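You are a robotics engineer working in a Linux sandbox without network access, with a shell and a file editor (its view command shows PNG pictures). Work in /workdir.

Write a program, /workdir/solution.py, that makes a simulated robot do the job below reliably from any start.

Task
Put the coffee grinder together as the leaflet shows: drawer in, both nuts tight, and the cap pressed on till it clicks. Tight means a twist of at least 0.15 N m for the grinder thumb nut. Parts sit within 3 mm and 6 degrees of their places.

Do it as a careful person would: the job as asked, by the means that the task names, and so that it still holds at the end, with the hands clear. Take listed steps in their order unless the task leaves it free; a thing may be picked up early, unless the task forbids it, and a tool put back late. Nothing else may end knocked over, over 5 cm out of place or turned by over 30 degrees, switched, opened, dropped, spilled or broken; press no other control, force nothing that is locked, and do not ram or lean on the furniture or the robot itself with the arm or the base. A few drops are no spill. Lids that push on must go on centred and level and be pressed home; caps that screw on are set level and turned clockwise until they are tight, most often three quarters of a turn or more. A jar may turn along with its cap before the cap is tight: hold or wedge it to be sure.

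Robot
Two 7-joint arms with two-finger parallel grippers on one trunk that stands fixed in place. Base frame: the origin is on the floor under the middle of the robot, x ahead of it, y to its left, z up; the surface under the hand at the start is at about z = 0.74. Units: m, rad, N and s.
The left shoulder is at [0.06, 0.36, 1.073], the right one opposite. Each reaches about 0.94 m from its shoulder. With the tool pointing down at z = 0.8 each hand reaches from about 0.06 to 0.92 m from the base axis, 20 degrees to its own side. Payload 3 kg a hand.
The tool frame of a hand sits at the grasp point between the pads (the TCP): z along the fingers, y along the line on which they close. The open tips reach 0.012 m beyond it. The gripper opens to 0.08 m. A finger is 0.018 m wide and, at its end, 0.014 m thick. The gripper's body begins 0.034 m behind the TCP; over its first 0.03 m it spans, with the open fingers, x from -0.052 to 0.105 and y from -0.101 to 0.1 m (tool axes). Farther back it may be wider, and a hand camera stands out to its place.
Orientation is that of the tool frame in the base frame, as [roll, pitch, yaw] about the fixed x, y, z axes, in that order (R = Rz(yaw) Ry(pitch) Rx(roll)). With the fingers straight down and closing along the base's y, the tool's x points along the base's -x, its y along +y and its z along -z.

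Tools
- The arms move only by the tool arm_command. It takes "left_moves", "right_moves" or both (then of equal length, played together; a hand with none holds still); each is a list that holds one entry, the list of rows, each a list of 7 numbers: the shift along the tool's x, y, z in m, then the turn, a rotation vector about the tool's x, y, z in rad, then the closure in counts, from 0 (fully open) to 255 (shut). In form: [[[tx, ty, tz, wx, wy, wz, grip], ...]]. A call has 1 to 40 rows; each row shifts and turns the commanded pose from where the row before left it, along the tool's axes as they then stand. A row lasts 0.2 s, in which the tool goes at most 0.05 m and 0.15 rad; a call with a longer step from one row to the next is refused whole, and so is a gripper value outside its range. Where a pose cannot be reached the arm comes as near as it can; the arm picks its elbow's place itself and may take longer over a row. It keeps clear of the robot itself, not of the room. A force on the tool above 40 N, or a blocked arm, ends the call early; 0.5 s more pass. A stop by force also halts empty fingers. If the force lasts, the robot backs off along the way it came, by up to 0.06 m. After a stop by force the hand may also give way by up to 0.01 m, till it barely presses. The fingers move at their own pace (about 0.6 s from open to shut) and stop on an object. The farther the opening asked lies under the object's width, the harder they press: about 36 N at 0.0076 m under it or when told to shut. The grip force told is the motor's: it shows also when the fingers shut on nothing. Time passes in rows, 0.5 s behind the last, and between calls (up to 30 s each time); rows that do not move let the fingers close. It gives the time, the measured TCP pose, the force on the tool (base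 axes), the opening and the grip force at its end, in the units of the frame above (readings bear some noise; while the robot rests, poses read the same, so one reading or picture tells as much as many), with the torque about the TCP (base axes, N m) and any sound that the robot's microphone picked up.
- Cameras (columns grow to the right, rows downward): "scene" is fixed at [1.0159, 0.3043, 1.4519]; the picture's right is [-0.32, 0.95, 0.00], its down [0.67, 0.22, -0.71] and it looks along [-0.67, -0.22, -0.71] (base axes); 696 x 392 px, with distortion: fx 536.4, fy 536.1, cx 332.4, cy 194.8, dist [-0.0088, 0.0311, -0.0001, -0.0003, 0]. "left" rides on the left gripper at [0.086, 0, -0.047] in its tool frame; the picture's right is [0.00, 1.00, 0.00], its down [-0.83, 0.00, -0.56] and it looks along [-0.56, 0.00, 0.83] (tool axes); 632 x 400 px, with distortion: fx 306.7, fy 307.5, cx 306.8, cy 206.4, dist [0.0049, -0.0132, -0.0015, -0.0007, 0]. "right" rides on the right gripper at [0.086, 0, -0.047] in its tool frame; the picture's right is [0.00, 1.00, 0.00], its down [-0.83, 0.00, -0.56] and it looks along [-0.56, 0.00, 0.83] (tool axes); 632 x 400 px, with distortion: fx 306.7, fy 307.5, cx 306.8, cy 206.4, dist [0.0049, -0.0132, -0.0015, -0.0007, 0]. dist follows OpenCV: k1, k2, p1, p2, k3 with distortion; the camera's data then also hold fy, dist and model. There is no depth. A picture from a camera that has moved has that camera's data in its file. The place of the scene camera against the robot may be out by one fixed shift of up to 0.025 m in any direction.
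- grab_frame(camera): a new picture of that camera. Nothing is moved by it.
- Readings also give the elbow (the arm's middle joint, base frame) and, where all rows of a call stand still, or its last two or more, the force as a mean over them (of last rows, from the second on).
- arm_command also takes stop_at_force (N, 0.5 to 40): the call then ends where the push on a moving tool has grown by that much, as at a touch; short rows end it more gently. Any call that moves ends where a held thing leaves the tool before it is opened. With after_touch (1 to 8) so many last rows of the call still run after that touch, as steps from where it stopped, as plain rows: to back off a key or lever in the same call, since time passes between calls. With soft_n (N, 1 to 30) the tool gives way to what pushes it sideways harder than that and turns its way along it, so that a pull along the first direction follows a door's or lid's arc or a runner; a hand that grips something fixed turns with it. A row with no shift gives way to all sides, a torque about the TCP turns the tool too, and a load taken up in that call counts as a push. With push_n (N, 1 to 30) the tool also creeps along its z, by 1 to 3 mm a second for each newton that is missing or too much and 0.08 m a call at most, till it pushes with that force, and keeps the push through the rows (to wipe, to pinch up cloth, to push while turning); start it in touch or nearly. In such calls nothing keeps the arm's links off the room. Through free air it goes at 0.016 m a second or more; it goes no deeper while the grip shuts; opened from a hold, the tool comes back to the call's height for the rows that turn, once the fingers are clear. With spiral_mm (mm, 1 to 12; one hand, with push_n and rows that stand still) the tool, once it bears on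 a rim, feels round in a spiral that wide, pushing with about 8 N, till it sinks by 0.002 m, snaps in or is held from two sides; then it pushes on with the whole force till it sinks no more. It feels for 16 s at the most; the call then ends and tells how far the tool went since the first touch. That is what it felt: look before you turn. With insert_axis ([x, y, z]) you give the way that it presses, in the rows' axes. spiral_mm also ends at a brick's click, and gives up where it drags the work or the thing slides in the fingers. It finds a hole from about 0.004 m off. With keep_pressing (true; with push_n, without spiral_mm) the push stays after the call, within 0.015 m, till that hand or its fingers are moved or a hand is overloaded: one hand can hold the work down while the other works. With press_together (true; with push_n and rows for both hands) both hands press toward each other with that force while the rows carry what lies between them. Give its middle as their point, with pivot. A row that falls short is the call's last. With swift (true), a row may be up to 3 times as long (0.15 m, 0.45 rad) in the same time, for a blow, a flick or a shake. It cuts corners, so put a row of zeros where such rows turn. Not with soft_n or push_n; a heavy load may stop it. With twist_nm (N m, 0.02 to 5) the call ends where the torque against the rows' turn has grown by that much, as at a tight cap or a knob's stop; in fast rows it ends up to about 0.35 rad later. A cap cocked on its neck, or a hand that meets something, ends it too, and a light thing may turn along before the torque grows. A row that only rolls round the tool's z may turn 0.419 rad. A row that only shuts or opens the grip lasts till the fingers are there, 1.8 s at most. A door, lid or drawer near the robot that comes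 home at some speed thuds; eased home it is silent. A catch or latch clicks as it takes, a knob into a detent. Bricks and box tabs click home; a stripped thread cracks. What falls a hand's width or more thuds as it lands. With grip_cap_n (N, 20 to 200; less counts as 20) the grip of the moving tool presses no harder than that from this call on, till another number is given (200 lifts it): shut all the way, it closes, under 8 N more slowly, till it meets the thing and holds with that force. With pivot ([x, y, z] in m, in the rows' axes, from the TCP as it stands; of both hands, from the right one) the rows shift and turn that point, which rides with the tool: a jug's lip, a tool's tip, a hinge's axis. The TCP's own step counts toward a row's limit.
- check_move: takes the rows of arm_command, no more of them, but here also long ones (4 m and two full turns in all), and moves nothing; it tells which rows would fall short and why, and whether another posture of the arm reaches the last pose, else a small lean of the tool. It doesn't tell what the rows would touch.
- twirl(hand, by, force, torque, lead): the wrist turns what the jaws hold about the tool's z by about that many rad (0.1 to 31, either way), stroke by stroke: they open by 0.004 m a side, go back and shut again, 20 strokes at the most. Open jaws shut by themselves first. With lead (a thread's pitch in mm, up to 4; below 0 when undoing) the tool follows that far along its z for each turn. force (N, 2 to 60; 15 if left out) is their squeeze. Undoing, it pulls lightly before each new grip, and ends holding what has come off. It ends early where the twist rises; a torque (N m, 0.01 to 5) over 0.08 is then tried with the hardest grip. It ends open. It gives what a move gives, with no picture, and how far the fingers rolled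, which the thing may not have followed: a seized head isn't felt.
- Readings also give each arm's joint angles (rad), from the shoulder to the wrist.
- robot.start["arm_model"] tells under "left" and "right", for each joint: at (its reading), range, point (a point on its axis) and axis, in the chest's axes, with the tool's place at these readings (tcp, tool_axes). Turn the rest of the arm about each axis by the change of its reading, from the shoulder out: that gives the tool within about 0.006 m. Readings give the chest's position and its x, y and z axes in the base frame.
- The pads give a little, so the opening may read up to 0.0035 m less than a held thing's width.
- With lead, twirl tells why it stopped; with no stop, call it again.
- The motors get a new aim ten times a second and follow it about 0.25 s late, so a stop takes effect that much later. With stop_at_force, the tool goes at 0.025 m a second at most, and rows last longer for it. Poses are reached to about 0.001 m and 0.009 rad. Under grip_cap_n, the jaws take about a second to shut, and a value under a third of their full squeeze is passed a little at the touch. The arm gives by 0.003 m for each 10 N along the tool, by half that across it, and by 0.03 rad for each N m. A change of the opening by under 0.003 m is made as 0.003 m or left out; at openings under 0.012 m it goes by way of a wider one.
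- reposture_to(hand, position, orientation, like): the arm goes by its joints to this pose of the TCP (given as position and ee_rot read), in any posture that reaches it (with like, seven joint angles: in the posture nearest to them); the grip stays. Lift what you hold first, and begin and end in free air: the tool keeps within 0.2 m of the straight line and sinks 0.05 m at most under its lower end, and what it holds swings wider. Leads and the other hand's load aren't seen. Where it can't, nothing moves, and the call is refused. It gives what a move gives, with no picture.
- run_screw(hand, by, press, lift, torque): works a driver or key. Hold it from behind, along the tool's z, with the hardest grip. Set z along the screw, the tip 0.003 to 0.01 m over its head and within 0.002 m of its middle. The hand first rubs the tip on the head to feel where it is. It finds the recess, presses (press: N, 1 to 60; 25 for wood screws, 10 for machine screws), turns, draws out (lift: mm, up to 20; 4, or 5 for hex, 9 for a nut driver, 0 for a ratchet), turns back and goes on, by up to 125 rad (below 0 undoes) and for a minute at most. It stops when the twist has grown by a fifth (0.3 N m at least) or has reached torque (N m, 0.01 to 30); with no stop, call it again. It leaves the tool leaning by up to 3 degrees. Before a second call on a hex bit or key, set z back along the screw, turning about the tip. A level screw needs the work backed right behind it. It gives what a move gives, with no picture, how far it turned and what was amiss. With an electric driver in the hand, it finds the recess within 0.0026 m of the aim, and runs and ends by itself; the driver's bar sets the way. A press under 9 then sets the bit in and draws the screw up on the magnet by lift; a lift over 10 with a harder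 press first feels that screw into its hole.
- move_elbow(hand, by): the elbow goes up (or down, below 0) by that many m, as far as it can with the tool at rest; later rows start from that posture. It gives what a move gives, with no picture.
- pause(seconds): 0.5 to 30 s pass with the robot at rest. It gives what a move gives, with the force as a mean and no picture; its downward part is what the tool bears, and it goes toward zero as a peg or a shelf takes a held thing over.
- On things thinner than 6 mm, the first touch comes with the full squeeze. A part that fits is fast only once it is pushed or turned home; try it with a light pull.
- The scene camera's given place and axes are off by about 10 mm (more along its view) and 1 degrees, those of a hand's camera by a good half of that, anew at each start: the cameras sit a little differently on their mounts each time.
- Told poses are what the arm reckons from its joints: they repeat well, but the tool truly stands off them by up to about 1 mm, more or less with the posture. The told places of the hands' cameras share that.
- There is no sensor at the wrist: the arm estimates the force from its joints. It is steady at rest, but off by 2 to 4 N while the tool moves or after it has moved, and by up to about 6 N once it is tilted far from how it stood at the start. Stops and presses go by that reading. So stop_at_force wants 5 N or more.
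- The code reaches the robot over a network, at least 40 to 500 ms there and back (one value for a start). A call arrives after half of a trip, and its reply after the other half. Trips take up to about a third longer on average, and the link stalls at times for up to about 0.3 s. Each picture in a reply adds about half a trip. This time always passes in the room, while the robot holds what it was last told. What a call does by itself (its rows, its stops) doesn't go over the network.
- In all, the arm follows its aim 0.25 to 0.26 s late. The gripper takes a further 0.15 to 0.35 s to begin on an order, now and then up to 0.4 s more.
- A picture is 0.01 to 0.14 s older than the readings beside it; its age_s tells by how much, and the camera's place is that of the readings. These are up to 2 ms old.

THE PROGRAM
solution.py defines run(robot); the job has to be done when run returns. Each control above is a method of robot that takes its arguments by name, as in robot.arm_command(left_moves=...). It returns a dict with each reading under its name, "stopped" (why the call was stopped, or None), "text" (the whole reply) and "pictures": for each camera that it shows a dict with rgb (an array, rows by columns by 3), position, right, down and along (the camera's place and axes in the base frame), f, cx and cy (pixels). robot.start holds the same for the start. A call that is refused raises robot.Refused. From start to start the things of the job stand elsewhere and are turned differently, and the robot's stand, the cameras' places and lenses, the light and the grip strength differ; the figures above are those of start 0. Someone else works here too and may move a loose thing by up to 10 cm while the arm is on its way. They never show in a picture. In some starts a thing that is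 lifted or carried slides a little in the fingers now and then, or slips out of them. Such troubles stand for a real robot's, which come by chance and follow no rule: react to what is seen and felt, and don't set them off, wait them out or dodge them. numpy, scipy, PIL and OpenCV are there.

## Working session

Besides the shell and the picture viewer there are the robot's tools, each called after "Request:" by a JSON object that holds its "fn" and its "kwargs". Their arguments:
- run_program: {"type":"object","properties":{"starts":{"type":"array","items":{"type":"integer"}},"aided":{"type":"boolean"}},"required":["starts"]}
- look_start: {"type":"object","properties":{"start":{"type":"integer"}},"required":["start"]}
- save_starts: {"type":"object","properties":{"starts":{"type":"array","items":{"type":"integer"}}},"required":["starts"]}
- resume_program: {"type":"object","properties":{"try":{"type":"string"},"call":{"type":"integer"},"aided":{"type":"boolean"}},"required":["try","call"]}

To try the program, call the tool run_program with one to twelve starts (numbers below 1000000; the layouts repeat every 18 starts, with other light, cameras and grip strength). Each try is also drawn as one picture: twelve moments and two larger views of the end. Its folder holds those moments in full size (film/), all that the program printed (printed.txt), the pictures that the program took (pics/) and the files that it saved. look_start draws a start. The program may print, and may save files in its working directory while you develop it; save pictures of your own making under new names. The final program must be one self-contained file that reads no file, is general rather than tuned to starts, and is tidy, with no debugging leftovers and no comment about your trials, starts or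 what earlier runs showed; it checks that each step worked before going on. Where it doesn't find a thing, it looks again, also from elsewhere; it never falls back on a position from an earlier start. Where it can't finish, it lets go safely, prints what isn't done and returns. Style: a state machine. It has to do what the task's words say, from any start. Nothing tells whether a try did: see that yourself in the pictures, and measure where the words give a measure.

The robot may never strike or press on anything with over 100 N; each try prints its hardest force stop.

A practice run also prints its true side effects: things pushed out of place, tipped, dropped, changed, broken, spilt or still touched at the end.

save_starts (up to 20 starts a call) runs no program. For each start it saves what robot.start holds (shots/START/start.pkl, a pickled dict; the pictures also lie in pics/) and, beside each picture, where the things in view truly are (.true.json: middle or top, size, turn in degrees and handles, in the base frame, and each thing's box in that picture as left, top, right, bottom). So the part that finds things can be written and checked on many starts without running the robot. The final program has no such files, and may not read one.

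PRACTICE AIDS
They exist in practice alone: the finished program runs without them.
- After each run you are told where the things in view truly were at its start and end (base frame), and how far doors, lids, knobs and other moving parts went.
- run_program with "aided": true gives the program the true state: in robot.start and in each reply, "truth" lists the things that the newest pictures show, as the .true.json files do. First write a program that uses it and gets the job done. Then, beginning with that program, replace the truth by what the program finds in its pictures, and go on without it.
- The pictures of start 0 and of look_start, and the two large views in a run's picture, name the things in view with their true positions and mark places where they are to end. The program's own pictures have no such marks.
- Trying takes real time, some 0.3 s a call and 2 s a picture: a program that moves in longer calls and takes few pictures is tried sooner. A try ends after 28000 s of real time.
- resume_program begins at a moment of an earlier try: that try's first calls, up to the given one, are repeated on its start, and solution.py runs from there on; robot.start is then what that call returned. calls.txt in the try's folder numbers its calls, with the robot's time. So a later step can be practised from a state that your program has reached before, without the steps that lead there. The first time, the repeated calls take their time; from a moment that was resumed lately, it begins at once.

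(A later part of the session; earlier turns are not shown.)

```bash
cd /workdir; ls; wc -l src/*.py; cat src/a_shapes.py
```

```text
ba.py
build.py
delta0.npy
dev.py
dv.py
explore_lib.py
lay.py
m_case.py
m_parts.py
meas.py
mont.py
pics
runs
shots
solution.py
src
start0
t_ba.py
t_col.py
t_det.py
t_flip.py
t_plan.py
t_scene.py
tab.py
v
x_log.py
x_track.py
  300 src/a_shapes.py
  161 src/b_views.py
  269 src/c_sight.py
  148 src/d_arm.py
  205 src/e_scene.py
  271 src/f_plan.py
  331 src/g_job.py
 1685 total
"""Puts the coffee grinder together, step by step as its leaflet shows.

The hand cameras calibrate themselves on a survey of the table. Each part is found by matching
a solid model of it to the pictures, carried with a grasp that is clear and in reach at both
ends, lined up by sight, set in by touch and then checked. A state machine runs the steps.
"""
import functools
import itertools
from dataclasses import dataclass, field

import cv2
import numpy as np
from scipy.optimize import least_squares
from scipy.spatial import cKDTree
from scipy.spatial.transform import Rotation

MM = 0.001
UP = np.array([0.0, 0.0, 1.0])


class Trouble(Exception):
    """A step did not go as planned; the state machine decides how to go on."""


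# ---------------------------------------------------------------------------------------------
# Poses and solids
# ---------------------------------------------------------------------------------------------

def pose_of(position=(0, 0, 0), turn=(0, 0, 0)):
    """The 4 x 4 pose with this position and rotation vector."""
    pose = np.eye(4)
    pose[:3, :3] = Rotation.from_rotvec(turn).as_matrix()
    pose[:3, 3] = position
    return pose


def level(position, yaw=0.0):
    return pose_of(position, (0, 0, yaw))


def inverse(pose):
    return np.linalg.inv(pose)


def place(pose, points):
    return points @ pose[:3, :3].T + pose[:3, 3]


def shifted(pose, shift):
    return pose_of(shift) @ pose


def raised(pose, height):
    return shifted(pose, height * UP)


def turn_of(pose):
    return Rotation.from_matrix(pose[:3, :3]).as_rotvec()


def yaw_of(pose):
    return np.arctan2(pose[1, 0], pose[0, 0])


def wrap(angle):
    return (angle + np.pi) % (2 * np.pi) - np.pi


def norm(vectors):
    return np.linalg.norm(vectors, axis=-1)


def unit(vectors):
    return vectors / np.maximum(norm(vectors), 1e-12)[..., None]


def spread(low, high, step):
    """Evenly spaced values from low to high, both included."""
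    return np.linspace(low, high, max(2, int(np.ceil(abs(high - low) / step)) + 1))


def grid(*axes):
    return np.stack(np.meshgrid(*axes, indexing='ij'), -1)


class Box:
    """A cuboid, given by its ranges along x, y and z in mm."""

    def __init__(self, paint, x, y, z):
        self.paint = paint
        self.low, self.high = np.sort([x, y, z]).T * MM
        points, tangents = [], []
        for axis, i, j in itertools.product(range(3), (0, 1), (0, 1)):
            count = int(np.clip((self.high - self.low)[axis] / (5 * MM), 2, 20))
            share = np.zeros((count, 3))
            share[:, axis] = (np.arange(count) + 1) / (count + 1)
            share[:, (axis + 1) % 3], share[:, (axis + 2) % 3] = i, j
            points.append(self.low + share * (self.high - self.low))
            tangents.append(np.tile(np.eye(3)[axis], (count, 1)))
        self._edges = np.vstack(points), np.vstack(tangents)

    def edges(self, eye):
        return self._edges

    def surface(self, step):
        points = grid(*[spread(a, b, step) for a, b in zip(self.low, self.high)]).reshape(-1, 3)
        return points[(np.isclose(points, self.low) | np.isclose(points, self.high)).any(1)]

    def hit(self, origins, directions, skip):
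        """How far each ray runs to the first face beyond skip; inf where it meets none."""
        directions = np.where(np.abs(directions) < 1e-9, 1e-9, directions)
        a, b = (self.low - origins) / directions, (self.high - origins) / directions
        enter, leave = np.minimum(a, b).max(1), np.maximum(a, b).min(1)
        met = (leave > enter + 1e-5) & (leave > skip)
        return np.where(met, np.where(enter > skip, enter, leave), np.inf)

    def distance(self, points):
        outside = np.maximum(self.low - points, points - self.high)
        return norm(np.maximum(outside, 0)) + np.minimum(outside.max(-1), 0)


class Lathe:
    """A turned solid, given by its outline as (radius, height) in mm, from the bottom outward."""

    def __init__(self, paint, outline, at=(0, 0, 0), turn=(0, 0, 0)):
        self.paint = paint
        self.pose = pose_of(np.array(at) * MM, turn)
        self.back = inverse(self.pose)
        self.corners = np.array(outline, float) * MM
        self.sides = np.roll(self.corners, -1, 0) - self.corners

    def edges(self, eye):
        """Points and tangents of the sharp rims and of the outline seen from the eye."""
        x, y, height = place(self.back, eye)
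        off, bearing = max(np.hypot(x, y), 1e-9), np.arctan2(y, x)
        points, tangents = [], []
        for (r, z), side, before in zip(self.corners, self.sides, np.roll(self.sides, 1, 0)):
            if r > 0:
                count = int(np.clip(r / (0.5 * MM), 14, 48))
                angle = np.linspace(0, 2 * np.pi, count, endpoint=False)
                if unit(side) @ unit(before) > 0.8:
                    out = off * np.cos(angle - bearing) - r
                    facing = [s[1] * out - s[0] * (height - z) for s in (side, before)]
                    angle = angle[facing[0] * facing[1] < 0]
                points.append(np.c_[r * np.cos(angle), r * np.sin(angle), z + 0 * angle])
                tangents.append(np.c_[-np.sin(angle), np.cos(angle), 0 * angle])
            if abs(side[1]) > 1.5 * MM and max(r, r + side[0]) > 0:
                slope = side[0] / side[1]
                cosine = (r + slope * (height - z)) / off
                count = int(np.clip(abs(side[1]) / (2.5 * MM), 1, 16))
                radii, heights = ([r, z] + np.outer(np.arange(count) + 0.5, side) / count).T
                for sign in (-1, 1) if abs(cosine) < 1 else ():
                    angle = bearing + sign * np.arccos(cosine)
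                    c, s = np.cos(angle), np.sin(angle)
                    points.append(np.c_[radii * c, radii * s, heights])
                    tangents.append(np.tile(unit(np.array([slope * c, slope * s, 1])), (count, 1)))
        return place(self.pose, np.vstack(points)), np.vstack(tangents) @ self.pose[:3, :3].T

    def surface(self, step):
        rings = []
        for corner, side in zip(self.corners, self.sides):
            for r, z in corner + np.outer(spread(0, 1, step / norm(side))[:-1], side):
                angle = spread(0, 2 * np.pi, min(0.8, step / max(r, 1e-4)))[:-1]
                rings.append(np.c_[r * np.cos(angle), r * np.sin(angle), z + 0 * angle])
        return place(self.pose, np.vstack(rings))

    def hit(self, origins, directions, skip):
        o, d = place(self.back, origins), directions @ self.pose[:3, :3]
        first = np.full(len(o), np.inf)
        with np.errstate(divide='ignore', invalid='ignore'):
            for (r, z), (dr, dz) in zip(self.corners, self.sides):
                if dz == 0:
                    t = (z - o[:, 2]) / d[:, 2]
                    found = [(t, (norm(o[:, :2] + t[:, None] * d[:, :2]) - r) / dr)]
                else:
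                    radius, growth = r + dr / dz * (o[:, 2] - z), dr / dz * d[:, 2]
                    a = (d[:, :2] ** 2).sum(1) - growth ** 2
                    b = (o[:, :2] * d[:, :2]).sum(1) - radius * growth
                    root = np.sqrt(b * b - a * ((o[:, :2] ** 2).sum(1) - radius ** 2) - 1e-16)
                    found = [(t, (o[:, 2] + t * d[:, 2] - z) / dz)
                             for t in ((root - b) / a, (-root - b) / a)]
                for t, share in found:
                    first = np.where((t > skip) & (t < first) & (abs(share - 0.5) <= 0.5), t, first)
        return first


def tube(paint, outer, inner, height):
    return Lathe(paint, [(inner, 0), (outer, 0), (outer, height), (inner, height)])


def hole(radius, height, x=0):
    """The dark mouth of a bore in a level face."""
    return Lathe('dark', [(0, height), (radius, height), (0, height + 0.05)], at=(x, 0, 0))


def both(half):
    return -half, half


class Shape:
    """Solids in the frame of a thing, whose origin is under its bore, at its foot."""

    def __init__(self, solids, period):
        self.solids = solids
        self.period = period    # it looks the same after this turn about z; 0 if it is round
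        self.cloud = np.vstack([s.surface(3 * MM) for s in solids])
        self.middle = (self.cloud.min(0) + self.cloud.max(0)) / 2
        self.radius = norm(self.cloud - self.middle).max()

    def edges(self, eye):
        points, tangents = zip(*[s.edges(eye) for s in self.solids])
        return np.vstack(points), np.vstack(tangents)

    def hit(self, origins, directions, skip=0.4 * MM):
        """For each ray, the distance to the first solid that it meets, and which one that is."""
        hits = np.array([s.hit(origins, directions, skip) for s in self.solids])
        return hits.min(0), hits.argmin(0)


STUD_X, STUD_TOP, PLATE_TOP, SPINDLE_TOP = 50, 131, 72, 164

SHAPES = {
    'case': Shape([
        Box('green', both(62), (-60, 62), (60, PLATE_TOP)), hole(20.5, PLATE_TOP),
        Box('wood', both(64), (-60, 64), (0, 10)), Box('wood', both(56), both(56), (46, 60)),
        Box('wood', (-56, -29), both(56), (10, 46)), Box('wood', (29, 56), both(56), (10, 46)),
        Box('wood', both(29), (30, 55), (10, 46)),
        *[Lathe(None, [(0, 79), (5.5, 79), (5.5, 112), (3, 112), (3, 130), (2, STUD_TOP),
                       (0, STUD_TOP)], at=(x, 0, 0)) for x in both(STUD_X)]], 2 * np.pi),
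    'drawer': Shape([
        Box('wood', (-27.5, -23.7), (0, 81), (0.5, 32.5)),
        Box('wood', (23.7, 27.5), (0, 81), (0.5, 32.5)),
        Box('wood', both(23.7), (77.2, 81), (0.5, 32.5)),
        Box('wood', both(23.7), (0, 77.2), (0.5, 4)),
        Box('wood', both(33), (-8, 0), (0, 36)),
        Lathe('grey', [(0, 8), (3.8, 8), (3.8, 17), (8, 17), (8, 27), (0, 27)],
              at=(0, 0, 18), turn=(np.pi / 2, 0, 0))], 2 * np.pi),
    'ring': Shape([tube('grey', 19.8, 13.5, 24), hole(13.5, 24)], 0),
    'spindle': Shape([Lathe(None, [(0, 0), (13, 0), (5, 27), (3.9, 28), (3.9, 102.8), (2.7, 104),
                                   (0, 104)])], 0),
    'block': Shape([Box('wood', both(28), both(28), (0, 20)), hole(13.8, 20)], np.pi / 2),
    'hopper': Shape([Lathe('brass', [(21, 0), (23.6, 0), (23.6, 12), (32.9, 23.5), (37, 36),
                                     (34.8, 36), (30.9, 24), (21, 12)])], 0),
    'bridge': Shape([Box('green', both(62), both(10), (0, 8)), hole(4.6, 8),
                     *[hole(3.6, 8, x) for x in both(STUD_X)]], np.pi),
    'rest': Shape([Box('wood', (x - 4, x + 4), both(20), (0, 12)) for x in both(35)], np.pi),
    'nut': Shape([Lathe('grey', [(3.25, 0), (8, 0), (8, 3), (11.6, 3), (11.6, 14), (3.25, 14)]),
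                  hole(3.25, 14)], 0),
    'spacer': Shape([tube('dark', 9, 4.35, 20)], 0),
    'crank': Shape([
        tube('grey', 9.3, 4.25, 16), hole(4.25, 16), Box('grey', (8, 72), both(5.3), (0, 4.5)),
        Lathe('red', [(0, 4.5), (7.8, 4.5), (7.8, 10), (12.8, 21), (13.6, 28), (12.4, 32),
                      (10.3, 35), (5, 37.5), (0, 38)], at=(70, 0, 0))], 2 * np.pi),
    'cap': Shape([Lathe('red', [(0, 0), (9, 0), (9, 10.6), (7.8, 13.2), (5, 15.2), (0, 16)])], 0),
}


@dataclass(eq=False)
class Body:
    """A shape at a pose in the base frame."""
    shape: Shape
    pose: np.ndarray

    @property
    def position(self):
        return self.pose[:3, 3]

    @property
    def middle(self):
        return place(self.pose, self.shape.middle)

    @property
    def cloud(self):
        return place(self.pose, self.shape.cloud)

    def hides(self, points, eye):
        """Which of the points this body keeps the eye from seeing."""
        toward = unit(eye - points)
        near = norm(np.cross(self.middle - points, toward)) < self.shape.radius + MM
        hidden = np.zeros(len(points), bool)
        if near.any():
            reach, _ = self.shape.hit(place(inverse(self.pose), points[near]),
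                                      toward[near] @ self.pose[:3, :3])
            hidden[near] = reach < norm(eye - points[near])
        return hidden


def finger_boxes(gap, grown=0.0):
    """The two fingers at this opening, in the tool frame, grown by so many mm."""
    inner = gap / MM / 2
    return [Box(None, both(half + grown), (side * (inner - grown), side * (inner + thick + grown)),
                (back, front + grown))
            for side in (-1, 1)
            for half, thick, back, front in ((9, 14, -5, 12), (10, 20, -13, -5), (11, 27, -34, -13))]


HAND_BOXES = [
    Box(None, both(21), both(101), (-64, -34)), Box(None, both(32), both(104), (-105, -64)),
    Box(None, (-52, -20), both(16), (-82, -46)), Box(None, (75, 110), both(14), (-82, -47)),
    Box(None, (20, 100), both(16), (-110, -70)), Box(None, both(48), both(48), (-250, -105))]
```

```bash
cd /workdir; cat src/b_views.py src/c_sight.py
```

```text
# ---------------------------------------------------------------------------------------------
# Pictures and the calibration of the hand cameras
# ---------------------------------------------------------------------------------------------

TABLE = 0.74
WORK_AREA = (0.18, 0.96), (-0.46, 0.40)


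@dataclass(eq=False)
class Eye:
    """What is learnt about one hand camera."""
    correction: np.ndarray = field(default_factory=lambda: np.eye(4))
    white: np.ndarray = field(default_factory=lambda: np.full(3, 110.0))
    seats: list = field(default_factory=list)

    @property
    def seat(self):
        """The camera's told pose in the tool frame, averaged over the pictures so far."""
        seats = np.array(self.seats)
        return pose_of(seats[:, :3, 3].mean(0),
                       Rotation.from_matrix(seats[:, :3, :3]).mean().as_rotvec())


class View:
    """One picture, with the camera's pose and the fingers that stand in it."""

    def __init__(self, eye, picture, tool, gap):
        axes = np.array([picture['right'], picture['down'], picture['along']], float).T
        self.told = pose_of(picture['position'], Rotation.from_matrix(axes).as_rotvec())
        self.eye = eye
        eye.seats.append(inverse(tool) @ self.told)
        self.tool = self.told @ inverse(eye.seat)
        self.fingers = Body(Shape(finger_boxes(gap, 1.5), 0), self.tool)
        self.focal = np.array([picture['f'], picture.get('fy', picture['f'])], float)
        self.centre = np.array([picture['cx'], picture['cy']], float)
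        self.distortion = np.array(picture.get('dist', np.zeros(5)), float)
        self.rgb = np.ascontiguousarray(picture['rgb'])
        self.image = cv2.GaussianBlur(self.rgb.astype(np.float32), (0, 0), 0.6)
        self.size = np.array(self.rgb.shape[1::-1])
        self.features = None

    @property
    def pose(self):
        return self.told @ self.eye.correction

    def project(self, points):
        """Pixels of points in the base frame; far outside the picture for those out of sight."""
        local = place(inverse(self.pose), points)
        flat = local[..., :2] / np.maximum(local[..., 2:], 1e-6)
        flat[np.abs(flat).max(-1) > 1.6] = 1.6
        x, y = flat[..., 0], flat[..., 1]
        k1, k2, p1, p2, k3 = self.distortion
        r = x * x + y * y
        gain = 1 + r * (k1 + r * (k2 + r * k3))
        bent = np.stack([x * gain + 2 * p1 * x * y + p2 * (r + 2 * x * x),
                         y * gain + 2 * p2 * x * y + p1 * (r + 2 * y * y)], -1)
        return bent * self.focal + self.centre

    def rays(self, pixels):
        """Unit rays through these pixels, in the camera's axes."""
        flat = (np.reshape(pixels, (-1, 1, 2)) - self.centre) / self.focal
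        flat = cv2.undistortPoints(flat, np.eye(3), self.distortion)[:, 0]
        return unit(np.c_[flat, np.ones(len(flat))])

    def holds(self, pixels, border=3):
        return ((pixels >= border) & (pixels < self.size - 1 - border)).all(-1)

    def sees(self, points, scenery):
        """Which points are in the picture and hidden by nothing."""
        seen = self.holds(self.project(points))
        for body in (self.fingers, *scenery):
            if seen.any():
                seen[seen] = ~body.hides(points[seen], self.pose[:3, 3])
        return seen

    def pixel_size(self, point):
        return norm(point - self.pose[:3, 3]) / self.focal[0]

    def colours(self, points):
        """Colours at these points, as shares of the table's colour."""
        return sample(self.image, self.project(points)[:, None])[:, 0] / self.eye.white

    def keypoints(self):
        if self.features is None:
            grey = cv2.cvtColor(self.rgb, cv2.COLOR_RGB2GRAY)
            grey = np.clip(grey * (120.0 / grey.mean()), 0, 255).astype(np.uint8)
            sift = cv2.SIFT_create(2000, contrastThreshold=0.015, enable_precise_upscale=True)
            keys, descriptors = sift.detectAndCompute(grey, None)
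            pixels = np.array([key.pt for key in keys])
            self.features = (self.rays(pixels), descriptors) if len(keys) > 1 else ([], None)
        return self.features


def sample(image, pixels, mode=cv2.INTER_LINEAR):
    return cv2.remap(image, pixels.astype(np.float32), None, mode, borderMode=cv2.BORDER_REPLICATE)


def matched_rays(first, second):
    (rays_a, descriptors_a), (rays_b, descriptors_b) = first.keypoints(), second.keypoints()
    if not len(rays_a) or not len(rays_b):
        return np.zeros((0, 3)), np.zeros((0, 3))
    good = [best for best, other in cv2.BFMatcher().knnMatch(descriptors_a, descriptors_b, k=2)
            if best.distance < 0.75 * other.distance]
    return rays_a[[m.queryIdx for m in good]], rays_b[[m.trainIdx for m in good]]


def triangulate(first, second, rays_a, rays_b):
    """Where matched rays meet, and by how many pixels they miss each other."""
    pose_a, pose_b = first.pose, second.pose
    a, b = rays_a @ pose_a[:3, :3].T, rays_b @ pose_b[:3, :3].T
    base = pose_b[:3, 3] - pose_a[:3, 3]
    across_a, across_b = np.cross(unit(base), a), np.cross(unit(base), b)
    miss = (across_a * b).sum(1) / np.hypot(norm(across_a), norm(across_b))
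    cosine = (a * b).sum(1)
    depth = (a @ base - cosine * (b @ base)) / np.maximum(1 - cosine ** 2, 1e-9)
    return pose_a[:3, 3] + a * depth[:, None], miss * first.focal[0], depth


def calibrate(views):
    """Corrects the cameras' mounts so that matched features agree; returns these as points."""
    pairs = []
    for first, second in itertools.combinations(views, 2):
        if norm(first.told[:3, 3] - second.told[:3, 3]) > 0.06:
            a, b = matched_rays(first, second)
            points, miss, depth = triangulate(first, second, a, b)
            keep = (abs(miss) < 20) & (depth > 0.13) & (points[:, 2] > TABLE - 0.15)
            if keep.sum() >= 5:
                pairs.append((first, second, a[keep], b[keep]))
    if len(pairs) < 3:
        raise Trouble('the pictures share too few features to calibrate the cameras')
    eyes = list(dict.fromkeys(view.eye for view in views))
    doubt = np.tile([7 * MM] * 3 + [0.012] * 3, len(eyes))

    def misses(values):
        for eye, value in zip(eyes, (values * doubt).reshape(-1, 6)):
            eye.correction = pose_of(value[:3], value[3:])
        return np.concatenate([triangulate(*pair)[1] for pair in pairs] + [0.3 * values])

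    values = np.zeros(len(doubt))
    for scale in (5, 2, 0.5):
        values = least_squares(misses, values, loss='cauchy', f_scale=scale).x
    misses(values)
    met = [triangulate(*pair) for pair in pairs]
    return np.vstack([points[abs(miss) < 1] for points, miss, _ in met])


def table_grid(step):
    return grid(*[np.arange(low, high, step) for low, high in WORK_AREA], [TABLE])[:, :, 0]


def balance_white(views, scenery):
    """Takes each camera's measure of colour from the grey table top."""
    points = table_grid(0.012).reshape(-1, 3)
    for eye in {view.eye for view in views}:
        colours = np.vstack([view.colours(points)[view.sees(points, scenery)]
                             for view in views if view.eye is eye]) * eye.white
        greyish = (colours.max(1) < 1.45 * colours.min(1)) & (colours.min(1) > 20)
        if greyish.sum() > 100:
            eye.white = np.median(colours[greyish], 0)


# ---------------------------------------------------------------------------------------------
# Fitting shapes to pictures
# ---------------------------------------------------------------------------------------------

PAINTS = ('green', 'red', 'brass', 'wood', 'dark', 'grey')


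def ramp(value, zero, one):
    return np.clip((value - zero) / (one - zero), 0, 1)


def paint_shares(colours):
    """How well colours, given as shares of the table's, agree with each of PAINTS (0 to 1)."""
    colours = colours + 0.04
    light = colours.mean(-1)
    red, blue = np.log(colours[..., 0] / colours[..., 1]), np.log(colours[..., 2] / colours[..., 1])
    redness = ramp(red + blue, 0.2, 0.5)
    return np.stack([
        ramp(red, -0.04, -0.18), redness, ramp(blue, -0.3, -0.6),
        ramp(red - blue, 0.22, 0.45) * (1 - redness), ramp(light, 0.55, 0.3),
        ramp(abs(red - 0.03) + abs(blue), 0.45, 0.25) * ramp(light, 0.25, 0.45)], -1)


def facing_points(shape, eye, step):
    """Painted points of a shape that an eye far off (in the shape's frame) sees, and their paints."""
    along = unit(shape.middle - eye)
    first = unit(np.cross(along, [0.6, 0.8, 0.01]))
    ticks = spread(-shape.radius, shape.radius, step)
    aims = shape.middle + grid(ticks, ticks).reshape(-1, 2) @ [first, np.cross(along, first)]
    rays = unit(aims - eye)
    reach, solid = shape.hit(np.tile(eye, (len(rays), 1)), rays)
    paints = np.array([PAINTS.index(s.paint) if s.paint else -1 for s in shape.solids])[solid]
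    keep = np.isfinite(reach) & (paints >= 0)
    return eye + rays[keep] * reach[keep, None], paints[keep]


def seen_edges(body, view, scenery):
    """The body's edge points that the view sees (in the body's frame), their pixels and normals."""
    local, tangents = body.shape.edges(place(inverse(body.pose), view.pose[:3, 3]))
    points = place(body.pose, local)
    seen = view.sees(points, {body, *scenery})
    pixels = view.project(points[seen])
    run = view.project(place(body.pose, local[seen] + 1e-4 * tangents[seen])) - pixels
    return local[seen], pixels, unit(run[:, ::-1] * [-1, 1])


def seek_edges(view, pixels, normals, reach):
    """Offset in pixels, along each normal, of the likeliest edge, and that edge's contrast."""
    steps = np.arange(-reach - 1, reach + 1.01, 0.5)
    line = pixels[:, None] + steps[None, :, None] * normals[:, None]
    aside = (normals[:, ::-1] * [-1.5, 1.5])[:, None]
    profile = sum(sample(view.image, line + k * aside, cv2.INTER_CUBIC) for k in (-1, 0, 1)) / 3
    rise = norm(profile[:, 2:] - profile[:, :-2])
    peaks = (rise[:, 1:-1] >= rise[:, 2:]) & (rise[:, 1:-1] > rise[:, :-2])
    merit = peaks * rise[:, 1:-1] * np.exp(-0.5 * (steps[2:-2] / reach) ** 2)
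    rows, best = np.arange(len(pixels)), merit.argmax(1) + 1
    before, peak, after = rise[rows, best - 1], rise[rows, best], rise[rows, best + 1]
    offset = steps[best + 1] + 0.25 * (before - after) / np.minimum(before - 2 * peak + after, -1e-6)
    light = profile[rows, best + 1].mean(1) + 0.22 * view.eye.white.mean()
    return offset, np.where(merit.max(1) > 0, peak / light, 0)


def edge_matches(body, view, scenery, reach):
    """Edge points of the body with the pixels where they show, sought within reach (m)."""
    local, pixels, normals = seen_edges(body, view, scenery)
    if len(local) < 6:
        return None
    span = max(1.5, reach / view.pixel_size(body.middle))
    offset, contrast = seek_edges(view, pixels, normals, span)
    return local, pixels + offset[:, None] * normals, normals, ramp(contrast, 0.03, 0.15), span


def leeway(shift, turn):
    """How far a pose may be off, along (mm) and about (degrees) three axes."""
    return np.r_[np.multiply(shift, MM), np.radians(turn)] + 1e-6


FLAT = leeway((30, 30, 0.6), (0.02, 0.02, 30))
MOUNT = leeway((2, 2, 2), (0.3, 0.3, 0.3))
POSTURE = leeway((0.25, 0.25, 0.25), (0.04, 0.04, 0.04))


def refine(bodies, views, scenery, doubt=FLAT, reaches=(2.5, 1.5, 1.0), axes=np.eye(3), mounts=False):
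    """Moves the bodies till their edges lie on those in the views.

    doubt is the leeway of their poses along the given axes. With mounts, the cameras' mounts
    are corrected as well, and each view may be off by as much as the arm's reckoning is.
    """
    eyes = list(dict.fromkeys(view.eye for view in views)) if mounts else []
    unknowns = [*bodies, *eyes, *(views if mounts else ())]
    slots = {thing: 6 * i + np.arange(6) for i, thing in enumerate(unknowns)}
    doubts = np.concatenate([doubt] * len(bodies) + [MOUNT] * len(eyes) + [POSTURE] * len(views))
    stiffness = doubts[:6 * len(unknowns)] ** -2
    total = np.zeros(len(stiffness))
    for reach in reaches:
        pairs = [(body, view, edge_matches(body, view, scenery, reach * MM))
                 for body in bodies for view in views]
        for _ in range(4):
            system, pull = np.diag(stiffness), -stiffness * total
            for body, view, matches in pairs:
                if matches is None:
                    continue
                local, targets, normals, weights, span = matches
                points = place(body.pose, local)
                pixels = view.project(points)
                slope = np.stack([((view.project(points + 1e-5 * axis) - pixels) * normals).sum(1)
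                                  for axis in np.eye(3)], 1) / 1e-5
                miss = ((pixels - targets) * normals).sum(1)
                rows, columns = np.c_[slope @ axes, np.cross(points - body.position, slope) @ axes], slots[body]
                if mounts:
                    camera = view.pose
                    swing = np.cross(points - camera[:3, 3], slope)
                    moved = -np.c_[slope @ camera[:3, :3], swing @ camera[:3, :3]]
                    miss = miss + moved @ total[slots[view]]
                    rows, columns = np.c_[rows, moved, moved], np.r_[columns, slots[view.eye], slots[view]]
                weights = weights / (1 + (miss / (0.3 * span)) ** 2)
                system[np.ix_(columns, columns)] += (rows.T * weights) @ rows
                pull[columns] -= (rows.T * weights) @ miss
            step = np.linalg.solve(system, pull)
            total += step
            for body in bodies:
                shift, turn = step[slots[body]].reshape(2, 3) @ axes.T
                body.pose = pose_of(body.position + shift, turn) @ pose_of(-body.position) @ body.pose
            for eye in eyes:
                eye.correction = eye.correction @ pose_of(*step[slots[eye]].reshape(2, 3))


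def agreement(body, views, scenery):
    """How well the views bear out the body's edges and its paints (0 to 1 each), and how many
    edge points they see."""
    edges, paints = [np.zeros(0)], {}
    for view in views:
        local, pixels, normals = seen_edges(body, view, scenery)
        if len(local) < 6:
            continue
        near = max(1.0, 0.5 * MM / view.pixel_size(body.middle))
        offset, contrast = seek_edges(view, pixels, normals, 2 * near)
        edges.append(ramp(contrast, 0.03, 0.09) * ramp(abs(offset), 1.3 * near, 0.7 * near))
        eye = place(inverse(body.pose), view.pose[:3, 3])
        points, kinds = facing_points(body.shape, eye, body.shape.radius / 16)
        points = place(body.pose, points)
        seen = view.sees(points, set(scenery) - {body})
        if seen.any():
            shares = paint_shares(view.colours(points[seen]))
            for kind in set(kinds[seen]):
                paints.setdefault(kind, []).extend(shares[kinds[seen] == kind, kind])
    edges = np.concatenate(edges)
    if not len(edges):
        return 0.0, 0.0, 0
    weights = np.sqrt([len(shares) for shares in paints.values()])
    paint = weights @ [np.mean(shares) for shares in paints.values()] / weights.sum() if paints else 1.0
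    return edges.mean(), paint, len(edges)


class Sweep:
    """Maps of edges and paints at any height over a patch of the table, merged from some views."""

    CELL, LAYER = 1.5 * MM, 5 * MM

    def __init__(self, views, area, scenery=()):
        self.views = views
        self.points = grid(*[np.arange(low, high, self.CELL) for low, high in area], [0.0])[:, :, 0]
        self.scenery = scenery
        self.layers = {}

    def layer(self, number):
        """Two maps of the edges' doubled direction, then one for each of PAINTS."""
        if number not in self.layers:
            points = self.points + (TABLE + number * self.LAYER) * UP
            size = points.shape[1::-1]
            sums, counts = 0, 0.35
            for view in self.views:
                coarse = points[::4, ::4]
                seen = view.sees(coarse.reshape(-1, 3), self.scenery).reshape(coarse.shape[:2])
                if not seen.any():
                    continue
                seen = cv2.resize(cv2.erode(seen.astype(np.float32), None), size)
                blur = 0.4 * self.CELL / view.pixel_size(coarse.reshape(-1, 3)).min()
                image = cv2.GaussianBlur(view.image, (0, 0), blur) / view.eye.white.astype(np.float32)
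                colours = sample(image, view.project(points))
                shade = np.log(colours + 0.25)
                dx = cv2.Sobel(shade, cv2.CV_32F, 0, 1, scale=0.125)
                dy = cv2.Sobel(shade, cv2.CV_32F, 1, 0, scale=0.125)
                xx, yy, xy = (dx * dx).sum(2), (dy * dy).sum(2), (dx * dy).sum(2)
                edges = np.dstack([yy - xx, -2 * xy]) / (xx + yy + 0.07 ** 2)[..., None]
                sums = sums + np.dstack([edges, paint_shares(colours)]) * seen[..., None]
                counts = counts + seen[..., None]
            merged = np.broadcast_to(sums / counts, points.shape[:2] + (2 + len(PAINTS),))
            self.layers[number] = np.ascontiguousarray(merged.transpose(2, 0, 1), np.float32)
        return self.layers[number]

    @staticmethod
    def stencil(body):
        """What the body shows from above: edge points with directions, and weighted paint points."""
        eye = body.middle + 0.4 * UP
        local_eye = place(inverse(body.pose), eye)
        points, tangents = body.shape.edges(local_eye)
        points, tangents = place(body.pose, points), tangents @ body.pose[:3, :3].T
        keep = np.flatnonzero(~body.hides(points, eye) & (abs(tangents[:, 2]) < 0.5))
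        keep = keep[::1 + len(keep) // 90]
        inside, paints = facing_points(body.shape, local_eye, body.shape.radius / 9)
        inside = place(body.pose, inside)
        counts = np.bincount(paints)
        weights = counts[paints] ** -0.5 / np.sqrt(counts).sum()
        outside = inside[:, None] + 5 * MM * grid([-1, 1], [-1, 1], [0]).reshape(-1, 3)
        outside, around = outside.reshape(-1, 3), np.repeat(paints, 4)
        free = np.flatnonzero((cKDTree(body.cloud[:, :2]).query(outside[:, :2])[0] > 3.5 * MM)
                              & (around != PAINTS.index('grey')))
        free = free[::1 + len(free) // 40]
        return (points[keep], np.arctan2(tangents[keep, 1], tangents[keep, 0]),
                np.r_[inside, outside[free]], np.r_[paints, around[free]],
                np.r_[weights, np.full(len(free), -0.5 / max(len(free), 1))])

    def best_poses(self, body, allowed, count, period):
        """The likeliest poses of a body that rests as the given one does, but anywhere, at any yaw."""
        edges, directions, patches, paints, weights = self.stencil(body)
        centre = body.middle * [1, 1, 0]
        rows, columns = self.points.shape[:2]
        best, best_yaw = np.full((rows, columns), -1, np.float32), np.zeros((rows, columns))
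        yaws = spread(0, period, 2.5 * self.CELL / body.shape.radius)[:-1]
        for yaw in yaws:
            marks = [(edges, np.zeros(len(edges), int), np.cos(2 * (directions + yaw)) / len(edges)),
                     (edges, np.ones(len(edges), int), np.sin(2 * (directions + yaw)) / len(edges)),
                     (patches, 2 + paints, 0.6 * weights)]
            score = np.zeros((rows, columns), np.float32)
            for points, channels, factors in marks:
                points = place(level(-TABLE * UP, yaw), points - centre)
                cells = np.rint(points / [self.CELL, self.CELL, self.LAYER]).astype(int)
                for (i, j, k), channel, factor in zip(cells, channels, factors.astype(np.float32)):
                    score[max(-i, 0):rows - max(i, 0), max(-j, 0):columns - max(j, 0)] += factor * (
                        self.layer(k)[channel, max(i, 0):rows + min(i, 0), max(j, 0):columns + min(j, 0)])
            best_yaw[score > best] = yaw
            best = np.maximum(best, score)
        best[~allowed(self.points)] = -1
        poses = []
        for _ in range(count):
            cell = np.unravel_index(best.argmax(), best.shape)
            if best[cell] > 0.15:
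                poses.append((level(self.points[cell], best_yaw[cell]) @ shifted(body.pose, -centre), best[cell]))
            best[norm(self.points - self.points[cell]) < 12 * MM] = -1
        return poses


def find_leaflet(landmarks, views):
    """The leaning leaflet as a body: its origin is at the middle of its foot, y toward the parts."""
    points = landmarks[(landmarks[:, 2] > TABLE + 0.01) & (landmarks[:, 2] < TABLE + 0.3)]
    random, on_sheet = np.random.default_rng(0), np.zeros(len(points), bool)
    for _ in range(1500 if len(points) > 20 else 0):
        a, b, c = points[random.choice(len(points), 3, replace=False)]
        normal = unit(np.cross(b - a, c - a))
        near = abs((points - a) @ normal) < 3 * MM
        if 0.3 < abs(normal[2]) < 0.8 and abs(normal[1]) > 0.5 and near.sum() > on_sheet.sum():
            on_sheet = near
    if on_sheet.sum() < 20:
        raise Trouble('the leaflet was not found')
    points = points[on_sheet]
    middle = points.mean(0)
    normal = np.linalg.svd(points - middle, full_matrices=False)[2][2]
    normal *= np.sign(normal[2])
    ahead = unit(normal * [1, 1, 0])
    foot = middle * [1, 1, 0] + TABLE * UP + ahead * (middle[2] - TABLE) * normal[2] / (normal @ ahead)
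    pose = level(foot, np.arctan2(-ahead[0], ahead[1])) @ pose_of(turn=(np.arcsin(normal[2]), 0, 0))
    sheet = Shape([Box(None, both(210), (-1, 0), (0, 306))], 2 * np.pi)
    along = place(inverse(pose), points)[:, 0]
    low, high = np.percentile(along, [99, 1]) + [-0.22, 0.22]
    choices = [Body(sheet, pose @ pose_of((x, 0, 0))) for x in spread(low, high, 1.5 * MM)]
    return max(choices, key=lambda body: agreement(body, views, ())[0])
```

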